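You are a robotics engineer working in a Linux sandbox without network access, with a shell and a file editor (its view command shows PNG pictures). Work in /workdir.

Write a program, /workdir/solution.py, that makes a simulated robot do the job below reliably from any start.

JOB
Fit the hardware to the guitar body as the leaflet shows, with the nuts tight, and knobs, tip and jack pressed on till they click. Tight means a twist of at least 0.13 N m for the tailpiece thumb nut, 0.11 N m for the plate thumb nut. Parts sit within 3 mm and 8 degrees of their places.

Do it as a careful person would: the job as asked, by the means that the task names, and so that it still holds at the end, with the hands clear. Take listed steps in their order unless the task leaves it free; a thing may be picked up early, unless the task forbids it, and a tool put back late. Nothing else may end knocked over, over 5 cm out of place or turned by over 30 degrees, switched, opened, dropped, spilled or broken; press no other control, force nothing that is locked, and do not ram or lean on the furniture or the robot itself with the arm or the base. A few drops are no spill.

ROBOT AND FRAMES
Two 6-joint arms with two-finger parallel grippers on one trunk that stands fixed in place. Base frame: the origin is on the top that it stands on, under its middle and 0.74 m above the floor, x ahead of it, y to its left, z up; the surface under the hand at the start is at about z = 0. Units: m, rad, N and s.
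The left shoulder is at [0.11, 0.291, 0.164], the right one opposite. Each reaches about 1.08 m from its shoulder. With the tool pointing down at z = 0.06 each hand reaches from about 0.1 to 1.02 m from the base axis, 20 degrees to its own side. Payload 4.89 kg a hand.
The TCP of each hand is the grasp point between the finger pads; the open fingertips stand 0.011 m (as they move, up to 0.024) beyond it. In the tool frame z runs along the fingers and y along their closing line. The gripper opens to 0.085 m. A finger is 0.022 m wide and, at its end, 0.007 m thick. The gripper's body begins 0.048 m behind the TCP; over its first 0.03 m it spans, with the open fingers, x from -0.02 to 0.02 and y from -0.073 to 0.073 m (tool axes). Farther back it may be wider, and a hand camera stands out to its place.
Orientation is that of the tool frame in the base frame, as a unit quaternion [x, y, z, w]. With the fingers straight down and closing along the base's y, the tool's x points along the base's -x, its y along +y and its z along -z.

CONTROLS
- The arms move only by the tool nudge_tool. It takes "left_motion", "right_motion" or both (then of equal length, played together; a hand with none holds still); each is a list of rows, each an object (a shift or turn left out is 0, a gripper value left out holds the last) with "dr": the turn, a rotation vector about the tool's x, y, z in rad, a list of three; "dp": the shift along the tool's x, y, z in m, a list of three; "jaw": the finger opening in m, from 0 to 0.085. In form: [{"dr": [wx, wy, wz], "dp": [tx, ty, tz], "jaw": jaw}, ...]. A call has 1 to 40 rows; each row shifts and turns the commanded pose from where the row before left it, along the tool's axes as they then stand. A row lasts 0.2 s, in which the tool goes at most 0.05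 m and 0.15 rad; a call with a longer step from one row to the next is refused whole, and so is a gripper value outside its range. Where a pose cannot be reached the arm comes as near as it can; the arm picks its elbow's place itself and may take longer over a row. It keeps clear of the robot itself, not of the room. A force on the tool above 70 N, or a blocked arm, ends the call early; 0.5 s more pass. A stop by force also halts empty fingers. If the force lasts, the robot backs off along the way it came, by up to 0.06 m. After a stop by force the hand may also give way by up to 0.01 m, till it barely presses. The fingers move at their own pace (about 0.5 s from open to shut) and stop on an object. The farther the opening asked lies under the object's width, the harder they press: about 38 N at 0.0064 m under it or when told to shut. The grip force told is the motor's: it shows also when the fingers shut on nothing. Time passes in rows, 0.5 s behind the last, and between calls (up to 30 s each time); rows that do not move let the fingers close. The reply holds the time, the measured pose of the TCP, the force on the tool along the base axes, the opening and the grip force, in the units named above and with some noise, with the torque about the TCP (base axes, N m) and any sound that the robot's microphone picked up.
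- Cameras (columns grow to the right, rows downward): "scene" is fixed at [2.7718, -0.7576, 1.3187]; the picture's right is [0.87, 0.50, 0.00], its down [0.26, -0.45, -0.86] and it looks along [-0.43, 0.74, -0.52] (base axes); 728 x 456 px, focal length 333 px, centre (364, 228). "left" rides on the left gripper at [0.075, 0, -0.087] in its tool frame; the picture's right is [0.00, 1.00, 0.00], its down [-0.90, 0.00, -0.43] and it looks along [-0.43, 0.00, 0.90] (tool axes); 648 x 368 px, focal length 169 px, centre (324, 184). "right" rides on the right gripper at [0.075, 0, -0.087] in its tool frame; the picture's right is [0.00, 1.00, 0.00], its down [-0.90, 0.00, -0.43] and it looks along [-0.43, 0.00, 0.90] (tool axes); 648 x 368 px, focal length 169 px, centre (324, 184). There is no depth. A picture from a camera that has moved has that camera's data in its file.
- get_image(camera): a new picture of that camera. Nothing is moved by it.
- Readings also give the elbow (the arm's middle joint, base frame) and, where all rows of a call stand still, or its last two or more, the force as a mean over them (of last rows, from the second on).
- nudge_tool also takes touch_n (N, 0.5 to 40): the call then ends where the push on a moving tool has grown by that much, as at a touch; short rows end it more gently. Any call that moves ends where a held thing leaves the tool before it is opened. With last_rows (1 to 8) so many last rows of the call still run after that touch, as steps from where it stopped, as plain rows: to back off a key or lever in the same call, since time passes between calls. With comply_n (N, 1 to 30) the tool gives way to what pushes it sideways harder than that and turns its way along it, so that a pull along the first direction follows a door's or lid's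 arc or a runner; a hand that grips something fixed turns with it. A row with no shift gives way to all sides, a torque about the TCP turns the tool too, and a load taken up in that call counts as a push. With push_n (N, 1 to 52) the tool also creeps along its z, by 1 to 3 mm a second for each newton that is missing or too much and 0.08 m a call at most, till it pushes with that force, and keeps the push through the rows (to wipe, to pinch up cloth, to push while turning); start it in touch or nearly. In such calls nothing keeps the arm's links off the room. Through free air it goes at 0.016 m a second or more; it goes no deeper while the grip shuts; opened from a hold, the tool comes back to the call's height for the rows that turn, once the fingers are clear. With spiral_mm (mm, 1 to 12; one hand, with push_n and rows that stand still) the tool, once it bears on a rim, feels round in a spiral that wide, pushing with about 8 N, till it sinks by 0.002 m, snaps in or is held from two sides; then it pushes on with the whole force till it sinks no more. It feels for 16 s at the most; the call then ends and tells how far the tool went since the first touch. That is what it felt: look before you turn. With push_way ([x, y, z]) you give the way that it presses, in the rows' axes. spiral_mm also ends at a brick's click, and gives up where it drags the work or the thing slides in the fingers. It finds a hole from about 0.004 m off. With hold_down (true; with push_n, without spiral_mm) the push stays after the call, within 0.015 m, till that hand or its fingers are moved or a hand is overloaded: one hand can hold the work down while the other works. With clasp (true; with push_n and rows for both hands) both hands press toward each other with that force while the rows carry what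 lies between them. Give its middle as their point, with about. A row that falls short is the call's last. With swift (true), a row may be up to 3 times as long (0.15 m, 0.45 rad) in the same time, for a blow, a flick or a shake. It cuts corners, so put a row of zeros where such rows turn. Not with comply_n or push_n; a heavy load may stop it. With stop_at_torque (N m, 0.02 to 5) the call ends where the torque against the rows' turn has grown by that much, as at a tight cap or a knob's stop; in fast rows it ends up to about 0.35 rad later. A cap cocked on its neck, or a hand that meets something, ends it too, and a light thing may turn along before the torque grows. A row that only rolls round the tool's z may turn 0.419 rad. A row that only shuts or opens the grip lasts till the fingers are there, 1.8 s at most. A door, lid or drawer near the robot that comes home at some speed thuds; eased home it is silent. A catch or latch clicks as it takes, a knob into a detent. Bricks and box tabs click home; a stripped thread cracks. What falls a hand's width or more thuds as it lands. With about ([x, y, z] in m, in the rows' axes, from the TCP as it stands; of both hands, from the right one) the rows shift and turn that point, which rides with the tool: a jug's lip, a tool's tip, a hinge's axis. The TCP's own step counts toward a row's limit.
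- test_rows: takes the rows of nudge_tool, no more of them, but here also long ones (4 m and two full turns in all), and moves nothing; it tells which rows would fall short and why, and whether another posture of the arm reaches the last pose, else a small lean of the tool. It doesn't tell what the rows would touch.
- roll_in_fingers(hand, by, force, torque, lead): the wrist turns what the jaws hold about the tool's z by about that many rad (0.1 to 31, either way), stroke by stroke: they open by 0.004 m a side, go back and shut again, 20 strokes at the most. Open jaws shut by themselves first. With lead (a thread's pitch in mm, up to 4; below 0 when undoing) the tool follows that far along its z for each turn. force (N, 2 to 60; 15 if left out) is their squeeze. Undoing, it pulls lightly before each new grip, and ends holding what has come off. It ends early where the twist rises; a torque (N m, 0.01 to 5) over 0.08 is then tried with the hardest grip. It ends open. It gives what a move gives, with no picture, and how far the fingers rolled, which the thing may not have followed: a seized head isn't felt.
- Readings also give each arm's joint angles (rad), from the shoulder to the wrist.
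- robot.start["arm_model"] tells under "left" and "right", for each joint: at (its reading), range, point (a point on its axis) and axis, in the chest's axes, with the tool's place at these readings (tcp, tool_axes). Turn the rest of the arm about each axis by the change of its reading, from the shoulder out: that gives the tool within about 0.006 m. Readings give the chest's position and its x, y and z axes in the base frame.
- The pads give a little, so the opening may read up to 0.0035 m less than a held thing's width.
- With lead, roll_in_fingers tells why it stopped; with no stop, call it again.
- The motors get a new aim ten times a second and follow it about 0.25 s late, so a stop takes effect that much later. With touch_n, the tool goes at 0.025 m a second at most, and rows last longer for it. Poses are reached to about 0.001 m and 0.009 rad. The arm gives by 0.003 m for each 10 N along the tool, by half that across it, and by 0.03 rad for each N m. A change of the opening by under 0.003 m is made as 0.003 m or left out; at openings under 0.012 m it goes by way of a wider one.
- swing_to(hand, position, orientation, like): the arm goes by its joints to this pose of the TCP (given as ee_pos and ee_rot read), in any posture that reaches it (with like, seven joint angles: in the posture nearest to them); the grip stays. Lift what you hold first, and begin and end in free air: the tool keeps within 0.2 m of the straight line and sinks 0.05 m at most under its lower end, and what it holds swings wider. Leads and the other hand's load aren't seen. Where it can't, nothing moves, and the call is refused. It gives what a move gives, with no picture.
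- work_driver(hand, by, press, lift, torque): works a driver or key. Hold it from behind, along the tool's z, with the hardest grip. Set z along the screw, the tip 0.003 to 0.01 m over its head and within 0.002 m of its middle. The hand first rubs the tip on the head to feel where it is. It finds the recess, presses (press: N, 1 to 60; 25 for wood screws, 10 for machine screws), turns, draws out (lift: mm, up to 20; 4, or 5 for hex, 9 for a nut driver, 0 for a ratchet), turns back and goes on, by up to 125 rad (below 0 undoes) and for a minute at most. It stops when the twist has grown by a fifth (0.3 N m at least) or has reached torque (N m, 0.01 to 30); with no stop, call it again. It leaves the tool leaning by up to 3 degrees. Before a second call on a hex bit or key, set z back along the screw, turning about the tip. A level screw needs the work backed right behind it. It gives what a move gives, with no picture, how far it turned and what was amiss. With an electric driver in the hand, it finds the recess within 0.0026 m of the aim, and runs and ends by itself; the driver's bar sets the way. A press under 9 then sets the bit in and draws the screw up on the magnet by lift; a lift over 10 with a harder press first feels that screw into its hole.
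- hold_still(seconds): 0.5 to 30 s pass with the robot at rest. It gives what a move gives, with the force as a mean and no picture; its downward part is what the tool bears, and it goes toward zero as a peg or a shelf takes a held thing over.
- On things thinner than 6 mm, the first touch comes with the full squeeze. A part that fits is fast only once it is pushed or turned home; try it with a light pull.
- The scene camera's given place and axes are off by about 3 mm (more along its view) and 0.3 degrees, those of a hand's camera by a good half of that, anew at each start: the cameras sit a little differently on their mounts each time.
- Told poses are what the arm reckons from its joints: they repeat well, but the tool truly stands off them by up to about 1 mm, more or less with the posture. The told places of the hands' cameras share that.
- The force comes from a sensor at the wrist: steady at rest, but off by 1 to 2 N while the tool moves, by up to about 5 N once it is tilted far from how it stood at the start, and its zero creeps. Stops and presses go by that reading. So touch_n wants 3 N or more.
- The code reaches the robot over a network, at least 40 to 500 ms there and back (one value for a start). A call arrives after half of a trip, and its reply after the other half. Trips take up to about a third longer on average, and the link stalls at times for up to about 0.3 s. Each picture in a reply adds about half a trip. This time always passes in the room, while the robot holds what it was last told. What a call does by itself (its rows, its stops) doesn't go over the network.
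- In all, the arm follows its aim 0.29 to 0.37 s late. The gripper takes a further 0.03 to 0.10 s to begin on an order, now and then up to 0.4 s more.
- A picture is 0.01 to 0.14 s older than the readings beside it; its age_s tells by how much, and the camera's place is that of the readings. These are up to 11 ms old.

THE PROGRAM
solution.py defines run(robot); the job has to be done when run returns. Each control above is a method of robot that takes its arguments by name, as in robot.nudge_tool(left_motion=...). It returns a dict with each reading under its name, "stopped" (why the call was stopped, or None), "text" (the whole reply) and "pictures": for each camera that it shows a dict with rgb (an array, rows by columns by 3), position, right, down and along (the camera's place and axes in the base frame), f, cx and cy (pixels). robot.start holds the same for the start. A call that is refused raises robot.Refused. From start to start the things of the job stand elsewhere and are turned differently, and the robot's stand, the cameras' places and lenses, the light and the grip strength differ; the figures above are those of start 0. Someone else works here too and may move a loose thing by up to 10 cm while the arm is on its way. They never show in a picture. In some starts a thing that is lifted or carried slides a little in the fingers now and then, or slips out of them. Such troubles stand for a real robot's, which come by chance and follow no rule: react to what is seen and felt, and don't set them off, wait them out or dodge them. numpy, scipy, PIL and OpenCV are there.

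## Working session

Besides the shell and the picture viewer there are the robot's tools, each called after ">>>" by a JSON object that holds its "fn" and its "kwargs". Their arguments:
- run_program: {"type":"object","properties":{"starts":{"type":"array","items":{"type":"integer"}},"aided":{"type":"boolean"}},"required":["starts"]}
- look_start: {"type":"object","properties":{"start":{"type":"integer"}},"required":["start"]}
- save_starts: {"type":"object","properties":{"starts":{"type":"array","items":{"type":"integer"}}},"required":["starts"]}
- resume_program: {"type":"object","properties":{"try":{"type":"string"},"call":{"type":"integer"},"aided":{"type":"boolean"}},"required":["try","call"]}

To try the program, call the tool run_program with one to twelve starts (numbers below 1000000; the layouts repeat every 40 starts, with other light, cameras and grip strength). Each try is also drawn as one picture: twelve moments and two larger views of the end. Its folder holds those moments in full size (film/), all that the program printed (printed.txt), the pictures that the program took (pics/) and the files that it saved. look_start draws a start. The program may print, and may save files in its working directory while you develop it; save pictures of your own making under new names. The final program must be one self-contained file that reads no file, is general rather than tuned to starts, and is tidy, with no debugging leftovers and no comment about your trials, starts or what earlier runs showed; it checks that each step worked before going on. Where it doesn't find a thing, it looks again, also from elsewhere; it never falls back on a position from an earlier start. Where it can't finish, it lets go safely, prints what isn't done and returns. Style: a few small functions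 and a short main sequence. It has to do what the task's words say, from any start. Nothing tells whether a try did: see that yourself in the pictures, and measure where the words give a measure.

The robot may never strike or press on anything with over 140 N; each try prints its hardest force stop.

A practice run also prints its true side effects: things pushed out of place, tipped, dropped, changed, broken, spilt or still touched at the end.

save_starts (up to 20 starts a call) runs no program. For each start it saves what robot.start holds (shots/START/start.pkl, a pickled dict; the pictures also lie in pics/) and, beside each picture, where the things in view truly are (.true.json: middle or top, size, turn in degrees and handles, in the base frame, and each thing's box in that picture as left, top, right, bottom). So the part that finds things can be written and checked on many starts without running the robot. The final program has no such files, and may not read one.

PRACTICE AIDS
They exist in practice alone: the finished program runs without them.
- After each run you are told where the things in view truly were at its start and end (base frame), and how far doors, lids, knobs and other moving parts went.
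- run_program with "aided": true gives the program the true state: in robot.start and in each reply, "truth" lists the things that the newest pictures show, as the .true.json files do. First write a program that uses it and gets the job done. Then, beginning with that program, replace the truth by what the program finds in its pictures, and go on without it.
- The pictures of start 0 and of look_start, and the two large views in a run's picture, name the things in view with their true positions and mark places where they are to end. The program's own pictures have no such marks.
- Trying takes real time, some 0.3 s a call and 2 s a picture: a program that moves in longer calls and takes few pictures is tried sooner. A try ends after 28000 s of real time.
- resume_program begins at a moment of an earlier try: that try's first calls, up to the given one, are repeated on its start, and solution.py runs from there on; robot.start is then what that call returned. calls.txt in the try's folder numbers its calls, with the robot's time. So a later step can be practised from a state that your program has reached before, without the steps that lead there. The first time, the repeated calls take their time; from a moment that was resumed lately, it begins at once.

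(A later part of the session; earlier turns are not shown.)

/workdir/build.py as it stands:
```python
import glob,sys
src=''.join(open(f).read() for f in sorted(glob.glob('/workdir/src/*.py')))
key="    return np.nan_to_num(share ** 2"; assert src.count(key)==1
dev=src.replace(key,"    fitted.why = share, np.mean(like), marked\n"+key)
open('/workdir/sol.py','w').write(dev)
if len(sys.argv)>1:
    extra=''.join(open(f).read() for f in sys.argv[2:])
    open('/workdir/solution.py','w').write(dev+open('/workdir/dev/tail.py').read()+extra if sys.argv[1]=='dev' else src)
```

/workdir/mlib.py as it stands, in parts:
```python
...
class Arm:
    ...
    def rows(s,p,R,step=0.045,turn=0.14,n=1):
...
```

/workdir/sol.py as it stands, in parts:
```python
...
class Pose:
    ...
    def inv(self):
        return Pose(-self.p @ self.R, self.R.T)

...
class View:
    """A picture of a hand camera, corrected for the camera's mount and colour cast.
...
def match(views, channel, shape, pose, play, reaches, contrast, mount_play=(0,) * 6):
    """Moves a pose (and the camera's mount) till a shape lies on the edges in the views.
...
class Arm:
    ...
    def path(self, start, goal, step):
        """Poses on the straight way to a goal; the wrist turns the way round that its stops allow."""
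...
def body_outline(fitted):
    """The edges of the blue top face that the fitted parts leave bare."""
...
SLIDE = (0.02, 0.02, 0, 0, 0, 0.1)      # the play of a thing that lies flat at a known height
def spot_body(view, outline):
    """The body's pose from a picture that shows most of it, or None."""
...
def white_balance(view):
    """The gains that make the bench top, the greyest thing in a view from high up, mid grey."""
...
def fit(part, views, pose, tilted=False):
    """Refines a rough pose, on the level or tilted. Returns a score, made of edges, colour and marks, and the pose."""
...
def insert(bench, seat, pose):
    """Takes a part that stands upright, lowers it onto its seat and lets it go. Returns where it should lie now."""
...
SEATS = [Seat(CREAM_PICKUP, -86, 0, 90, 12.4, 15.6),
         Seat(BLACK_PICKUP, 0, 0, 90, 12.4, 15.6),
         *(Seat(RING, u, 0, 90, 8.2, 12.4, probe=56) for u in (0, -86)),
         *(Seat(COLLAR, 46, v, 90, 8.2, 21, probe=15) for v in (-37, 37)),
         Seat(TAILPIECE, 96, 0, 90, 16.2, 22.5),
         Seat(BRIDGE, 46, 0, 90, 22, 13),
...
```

```bash
cd /workdir && python3 build.py >/dev/null && cd dev && cat > rings.py <<'EOF'
import sys,re,json,glob,pickle; sys.path.insert(0,'..')
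import numpy as np,cv2
from sol import *
def load(f,mount=Pose(),bal=np.ones(3)):
    d=json.load(open(f)); d={k:np.array(v) if isinstance(v,list) else v for k,v in d.items()}
    d['rgb']=cv2.imread(f[:-4]+'png')[...,::-1]; return View(d,mount,bal)
def views(run):
    fs=sorted(glob.glob(f'../runs/{run}/pics/*_left.json'),key=lambda f:int(f.split('/')[-1].split('_')[0]))[1:]
    z=[json.load(open(f))['position'][2] for f in fs]
    k=[i for i in range(12) if abs(z[i]-.447)<.004][0]
    v=load(fs[k]); body=spot_body(v,body_outline([])); bal=white_balance(v)
    vs=[load(f,Pose(),bal) for f in fs[k+1:k+7]]
    body,share,mount=match(vs,blueness,lambda e:body_outline([]),body,SLIDE,(7,4,2,2),12,(0.002,0.002,0.003,0.004,0.004,0.004))
    out=[]; ol=body_outline(SEATS)
    for f,h in zip(fs[k+7:],z[k+7:]):
        if abs(h-.2205)>.005: continue
        v=load(f,mount,bal)
        if np.linalg.norm((body.inv()@v.camera.p)[:2]-[.04,.02])>.035 or abs(v.camera.R[1,0])<.98: continue
        b,s,_=match([v],blueness,lambda e:ol,body,SLIDE,(9,5,3,2,2),12)
        if s>.5: body=b; out.append((int(f.split('/')[-1].split('_')[0]),v,body))
    return out
if __name__=='__main__':
  for run in sys.argv[1:]:
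    print(run); last=None
    for n,v,body in views(run):
        row=[]
        for seat in SEATS[:4]+SEATS[4:8]:
            sc,p=fit(seat.part,[v],body@seat.home); row.append((sc,(body.inv()@p.p-seat.home.p)[:2]*1e3))
        cur=np.array([d*(s>.2) for s,d in row[:4]]); state=[s>.3 for s,d in row[4:]]
        if last is None or abs(cur-last).max()>.45:
            print('  %4d'%n,'  '.join('%s %5.1f %5.1f'%(k,*d) if s>.2 else '%s     -     -'%k for k,(s,d) in zip(('cream','black','ringB','ringN'),row)),''.join(c if s else '.' for c,s in zip('ccTB',state))); last=cur
    print('  end ','  '.join('%s %5.1f %5.1f'%(k,*d) for k,(s,d) in zip(('cream','black','ringB','ringN'),row)))
EOF
time OMP_NUM_THREADS=1 python3 rings.py 036_start75 036_start69 036_start83 038_start76 036_start68 038_start98
```

```text
036_start75
    60 cream     -     -  black     -     -  ringB     -     -  ringN     -     - ....
   167 cream   0.8   0.9  black     -     -  ringB     -     -  ringN     -     - ....
   215 cream   1.0   0.8  black   1.3   0.7  ringB     -     -  ringN     -     - ....
   236 cream   1.0   0.8  black   1.8   0.6  ringB     -     -  ringN     -     - ....
   281 cream   1.0   0.6  black   2.1  -1.1  ringB   2.0  -1.4  ringN     -     - ....
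   332 cream   2.5   1.2  black   2.1  -0.9  ringB   2.0  -1.3  ringN   0.8   0.6 ....
   377 cream   2.4   0.9  black   0.2  -0.3  ringB  -0.4  -0.9  ringN   0.6   0.6 c...
   408 cream   2.3   1.0  black  -0.5  -0.9  ringB  -1.1  -1.4  ringN   0.5   0.6 cc..
   690 cream   2.4   0.7  black     -     -  ringB  -1.3  -1.4  ringN   0.7   0.6 ....
   699 cream   2.4   0.9  black  -0.4  -1.1  ringB  -1.1  -1.6  ringN   0.5   0.5 ...B
   798 cream   2.3   1.1  black  -0.5  -0.4  ringB  -1.1  -0.9  ringN   0.4   0.7 ...B
   841 cream   2.4   0.8  black  -0.6  -0.9  ringB  -1.2  -1.3  ringN   0.5   0.5 ...B
  end  cream   2.3   0.7  black  -0.5  -0.7  ringB  -1.2  -1.2  ringN   0.6   0.4
036_start69
    63 cream     -     -  black     -     -  ringB     -     -  ringN     -     - ....
   123 cream   1.0  -0.8  black     -     -  ringB     -     -  ringN     -     - ....
   229 cream   1.0  -0.6  black  -0.6  -0.5  ringB  -0.8  -0.1  ringN     -     - ....
   238 cream   0.9  -0.7  black   0.5   1.1  ringB   0.1   1.0  ringN     -     - ....
   268 cream   0.9  -0.7  black   0.5  -0.8  ringB  -0.0  -1.3  ringN     -     - ....
   323 cream     -     -  black   0.6  -0.8  ringB  -0.0  -1.2  ringN   0.7  -1.6 ....
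   368 cream   2.4  -1.2  black  -0.6  -0.7  ringB  -1.3  -1.1  ringN   0.5  -1.6 c...
   446 cream     -     -  black  -0.6  -0.8  ringB  -1.2  -1.1  ringN   0.7  -1.6 ccT.
   537 cream   2.5  -0.8  black  -0.6  -0.6  ringB  -1.2  -0.9  ringN   0.7  -1.4 ...B
   615 cream     -     -  black  -0.6  -0.7  ringB  -1.2  -0.9  ringN   0.8  -1.5 ...B
   621 cream   2.4  -1.2  black  -0.6  -0.6  ringB  -1.2  -1.1  ringN   0.7  -1.6 ...B
   649 cream     -     -  black     -     -  ringB  -1.7  -1.5  ringN   0.7  -1.9 ....
   666 cream   2.5  -1.3  black  -0.6  -0.7  ringB  -1.1  -0.9  ringN   0.6  -1.5 ...B
   751 cream     -     -  black  -0.5  -0.6  ringB  -1.1  -1.0  ringN   0.8  -1.5 ...B
   770 cream   2.4  -1.1  black  -0.6  -0.8  ringB  -1.2  -1.0  ringN   0.7  -1.6 ...B
   852 cream     -     -  black  -0.5  -0.6  ringB  -1.1  -1.0  ringN   0.8  -1.5 ...B
   881 cream   2.7  -1.0  black  -0.5  -0.8  ringB  -1.1  -1.0  ringN   0.9  -1.6 ...B
   968 cream     -     -  black  -0.6  -0.7  ringB  -1.2  -1.0  ringN   0.8  -1.4 ...B
  end  cream   2.7  -1.3  black  -0.6  -0.7  ringB  -1.2  -1.0  ringN   0.8  -1.4
036_start83
    58 cream     -     -  black     -     -  ringB     -     -  ringN     -     - ....
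   170 cream  -0.3  -0.5  black     -     -  ringB     -     -  ringN     -     - ....
   241 cream  -0.1  -0.5  black  -0.2  -0.7  ringB  -0.8  -1.0  ringN     -     - ....
   288 cream   1.0   0.1  black  -0.6  -0.3  ringB  -1.1  -0.6  ringN  -0.7  -0.3 ....
   454 cream   1.2  -0.2  black  -0.9  -0.7  ringB  -1.5  -1.3  ringN  -0.5  -0.6 ..TB
   483 cream   1.3  -0.8  black  -0.8  -0.5  ringB  -1.4  -1.0  ringN  -0.4  -0.2 ...B
   596 cream   1.5  -0.1  black  -0.8  -0.6  ringB  -1.4  -1.0  ringN  -0.4  -0.4 ...B
   633 cream   1.5  -0.6  black  -0.8  -0.7  ringB  -1.5  -1.2  ringN  -0.3  -0.5 ...B
   685 cream   1.6   0.0  black  -0.7  -0.7  ringB  -1.3  -1.1  ringN  -0.2  -0.5 ...B
   713 cream   1.6  -0.5  black  -0.7  -0.7  ringB  -1.3  -1.1  ringN  -0.2  -0.4 ...B
   852 cream   1.5  -0.0  black  -0.7  -0.7  ringB  -1.3  -1.1  ringN  -0.2  -0.5 ...B
   908 cream   1.5  -0.5  black  -0.7  -0.6  ringB  -1.3  -1.3  ringN  -0.3  -0.5 ...B
  end  cream   1.5  -0.6  black  -0.7  -0.8  ringB  -1.3  -1.3  ringN  -0.3  -0.5
038_start76
    58 cream     -     -  black     -     -  ringB     -     -  ringN     -     - ....
   123 cream  -0.5  -0.2  black     -     -  ringB     -     -  ringN     -     - ....
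   217 cream  -0.3  -0.2  black   0.2  -0.6  ringB  -0.5  -1.1  ringN     -     - ....
   269 cream   1.7   0.5  black   0.1  -0.7  ringB  -0.5  -1.3  ringN   0.2   0.3 ....
   314 cream   1.8   0.9  black  -0.5  -0.5  ringB  -1.1  -0.9  ringN   0.3   0.3 c...
   345 cream   1.8   0.4  black  -0.7  -0.8  ringB  -1.3  -1.3  ringN   0.4   0.3 cc..
   391 cream   1.8   0.9  black  -0.6  -0.6  ringB  -1.3  -1.1  ringN   0.3   0.4 ccT.
   486 cream   1.5   0.4  black  -0.7  -0.8  ringB  -1.3  -1.3  ringN   0.3   0.3 ccT.
   588 cream   1.6   0.9  black  -0.5  -0.7  ringB  -1.2  -1.0  ringN   0.5   0.3 ...B
   614 cream   1.8   0.4  black  -0.6  -0.8  ringB  -1.2  -1.3  ringN   0.4   0.3 ...B
   690 cream   1.8   0.9  black  -0.5  -0.5  ringB  -1.2  -1.0  ringN   0.4   0.4 ...B
   719 cream   2.0   0.7  black     -     -  ringB  -1.4  -1.2  ringN   0.5   0.3 ....
   733 cream   1.7   0.7  black  -0.5  -0.6  ringB  -1.2  -1.2  ringN   0.5   0.4 ...B
   832 cream   2.2   0.5  black  -0.3  -0.8  ringB  -1.0  -1.3  ringN   0.7   0.2 ...B
   892 cream     -     -  black  -0.3  -0.6  ringB  -1.0  -1.2  ringN   0.6   0.4 ...B
   919 cream   2.0   0.7  black  -0.4  -0.6  ringB  -1.1  -1.2  ringN   0.6   0.3 ...B
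  end  cream   1.9   0.5  black  -0.4  -0.9  ringB  -1.1  -1.4  ringN   0.6   0.3
036_start68
    58 cream     -     -  black     -     -  ringB     -     -  ringN     -     - ....
   117 cream  -0.6  -0.2  black     -     -  ringB     -     -  ringN     -     - ....
   212 cream  -0.3  -0.3  black  -0.3   0.1  ringB  -0.9   0.0  ringN     -     - ....
   259 cream   1.3  -0.4  black  -0.2   0.5  ringB  -0.9   0.2  ringN  -0.3  -0.3 ....
   301 cream   1.4   0.1  black  -0.8   0.5  ringB  -1.5   0.3  ringN  -0.2  -0.3 c...
   512 cream   1.4  -0.4  black  -0.7   0.4  ringB  -1.4   0.0  ringN  -0.2  -0.4 ...B
   567 cream   1.3   0.2  black  -0.8   0.4  ringB  -1.5   0.2  ringN  -0.2  -0.3 ...B
   572 cream   1.3  -0.4  black  -0.9   0.1  ringB  -1.5  -0.2  ringN  -0.3  -0.4 ...B
   579 cream   1.3   0.3  black  -0.8   0.2  ringB  -1.4  -0.0  ringN  -0.3  -0.4 ...B
   701 cream   1.3  -0.7  black  -0.8   0.2  ringB  -1.5  -0.1  ringN  -0.3  -0.6 ...B
   721 cream   1.2  -0.0  black  -0.7   0.3  ringB  -1.4   0.1  ringN  -0.4  -0.5 ...B
   767 cream   1.2  -0.5  black  -0.8   0.1  ringB  -1.5  -0.0  ringN  -0.3  -0.5 ...B
   864 cream   1.2  -0.1  black  -0.8   0.1  ringB  -1.5   0.0  ringN  -0.4  -0.6 ...B
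   914 cream   1.2  -0.6  black  -0.8  -0.0  ringB  -1.5  -0.2  ringN  -0.4  -0.6 ...B
   919 cream   1.3  -0.1  black  -0.8   0.4  ringB  -1.5   0.1  ringN  -0.3  -0.4 ...B
  end  cream   1.3  -0.0  black  -0.8   0.2  ringB  -1.5  -0.2  ringN  -0.3  -0.4
038_start98
    60 cream     -     -  black     -     -  ringB     -     -  ringN     -     - ....
   123 cream  -0.4   0.5  black     -     -  ringB     -     -  ringN     -     - ....
   220 cream  -0.4   0.3  black  -1.4   0.6  ringB  -1.5   1.3  ringN     -     - ....
   271 cream   0.3  -0.8  black  -0.5   2.0  ringB  -1.2   1.8  ringN     -     - ....
   317 cream   1.4   1.0  black  -1.0   1.9  ringB  -1.6   1.8  ringN   0.1   1.0 c...
   668 cream   2.0   1.0  black  -0.9   1.7  ringB  -1.6   1.5  ringN   0.5   0.9 ...B
  end  cream   1.7   1.0  black  -0.9   1.9  ringB  -1.5   1.8  ringN   0.3   0.9
real	0m26.787s
user	0m25.132s
sys	0m0.416s
```

```bash
cd /workdir/dev && cat > rings2.py <<'EOF'
from rings import *
allv=[]
for run in sorted(r.split('/')[-1] for r in glob.glob('../runs/03[68]_start*')):
    vs=views(run); rows=[]
    for n,v,body in vs[4:14]+vs[-5:]:
        r=[fit(s.part,[v],body@s.home) for s in SEATS[2:4]]
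        rows.append([(body.inv()@p.p-s.home.p)[:2]*1e3 if sc>.3 else [np.nan]*2 for (sc,p),s in zip(r,SEATS[2:4])])
    e=np.nanmedian(rows[-5:],axis=0); allv+=rows
    print(run,np.round(e,1).tolist(),'end off %.1f %.1f'%tuple(np.linalg.norm(e,axis=1)))
a=np.array(allv); print('range over time',np.nanpercentile(a,[1,99],axis=0).round(1).tolist())
EOF
OMP_NUM_THREADS=1 python3 rings2.py
```

```text
036_start122 [[-1.1, -0.6], [-0.2, 0.8]] end off 1.2 0.9
036_start66 [[-1.6, 1.0], [0.5, 0.9]] end off 1.9 1.0
036_start67 [[-1.5, -0.9], [-0.0, -0.8]] end off 1.7 0.8
036_start68 [[-1.5, -0.0], [-0.3, -0.4]] end off 1.5 0.5
036_start69 [[-1.2, -1.0], [0.9, -1.5]] end off 1.5 1.7
036_start75 [[-1.2, -1.3], [0.5, 0.4]] end off 1.8 0.7
036_start77 [[-1.2, -0.8], [-0.7, -1.4]] end off 1.5 1.6
036_start83 [[-1.3, -1.3], [-0.3, -0.5]] end off 1.8 0.6
036_start84 [[-1.1, 1.2], [nan, nan]] end off 1.7 nan
036_start86 [[-1.0, -1.1], [0.6, -1.1]] end off 1.5 1.2
036_start88 [[-1.2, 0.1], [1.8, 0.7]] end off 1.2 2.0
036_start91 [[-1.1, 1.0], [0.8, 0.4]] end off 1.5 0.9
038_start101 [[-1.0, -0.1], [nan, nan]] end off 1.0 nan
038_start118 [[-1.4, 1.2], [1.1, -0.1]] end off 1.8 1.1
038_start161 [[-1.7, -0.2], [-1.1, -1.3]] end off 1.7 1.7
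038_start65 [[-1.2, 0.4], [nan, nan]] end off 1.3 nan
038_start71 [[-1.0, -1.2], [2.2, 1.3]] end off 1.6 2.6
038_start76 [[-1.0, -1.3], [0.6, 0.3]] end off 1.6 0.7
038_start79 [[-1.2, 1.0], [-1.0, -1.6]] end off 1.6 1.8
038_start85 [[-1.4, 0.4], [1.6, 0.3]] end off 1.5 1.6
038_start93 [[-0.9, -0.4], [nan, nan]] end off 0.9 nan
038_start94 [[-1.5, -0.0], [1.1, -0.5]] end off 1.5 1.2
038_start96 [[-1.2, 0.3], [-0.3, -0.0]] end off 1.3 0.3
038_start98 [[-1.5, 1.7], [0.5, 1.0]] end off 2.3 1.2
range over time [[[-1.7, -1.5], [-1.2, -1.6]], [[1.0, 1.8], [2.2, 1.5]]]
```

```bash
cd /workdir && cmp solution.py runs/036_start66/solution.py && cmp solution.py runs/038_start94/solution.py && echo "identical to the tested file"; grep -n -i -E "open\(|pickle|truth|imread|imwrite|\.load\(|debug|trial|start [0-9]|batch|TODO" solution.py; grep -n "print(" solution.py; grep -n "^import\|^from" solution.py
```

```text
identical to the tested file
759:    """Seeks a leaning pose near a rough one: varies it at random, round after round, and keeps the trials that fit best."""
1592:            print(f'Trying again: {trouble}.')
1621:        print(f'Stopped: {trouble}.')
1625:        print(f'Not tidied up: {trouble}.')
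1627:    print(f'Not fitted: {", ".join(missing)}.' if missing else 'All parts are fitted and checked.')
6:import warnings
7:from contextlib import suppress
8:from itertools import product
10:import cv2
11:import numpy as np
12:from numpy.lib.stride_tricks import sliding_window_view
13:from scipy.interpolate import CubicSpline
14:from scipy.spatial.transform import Rotation
```

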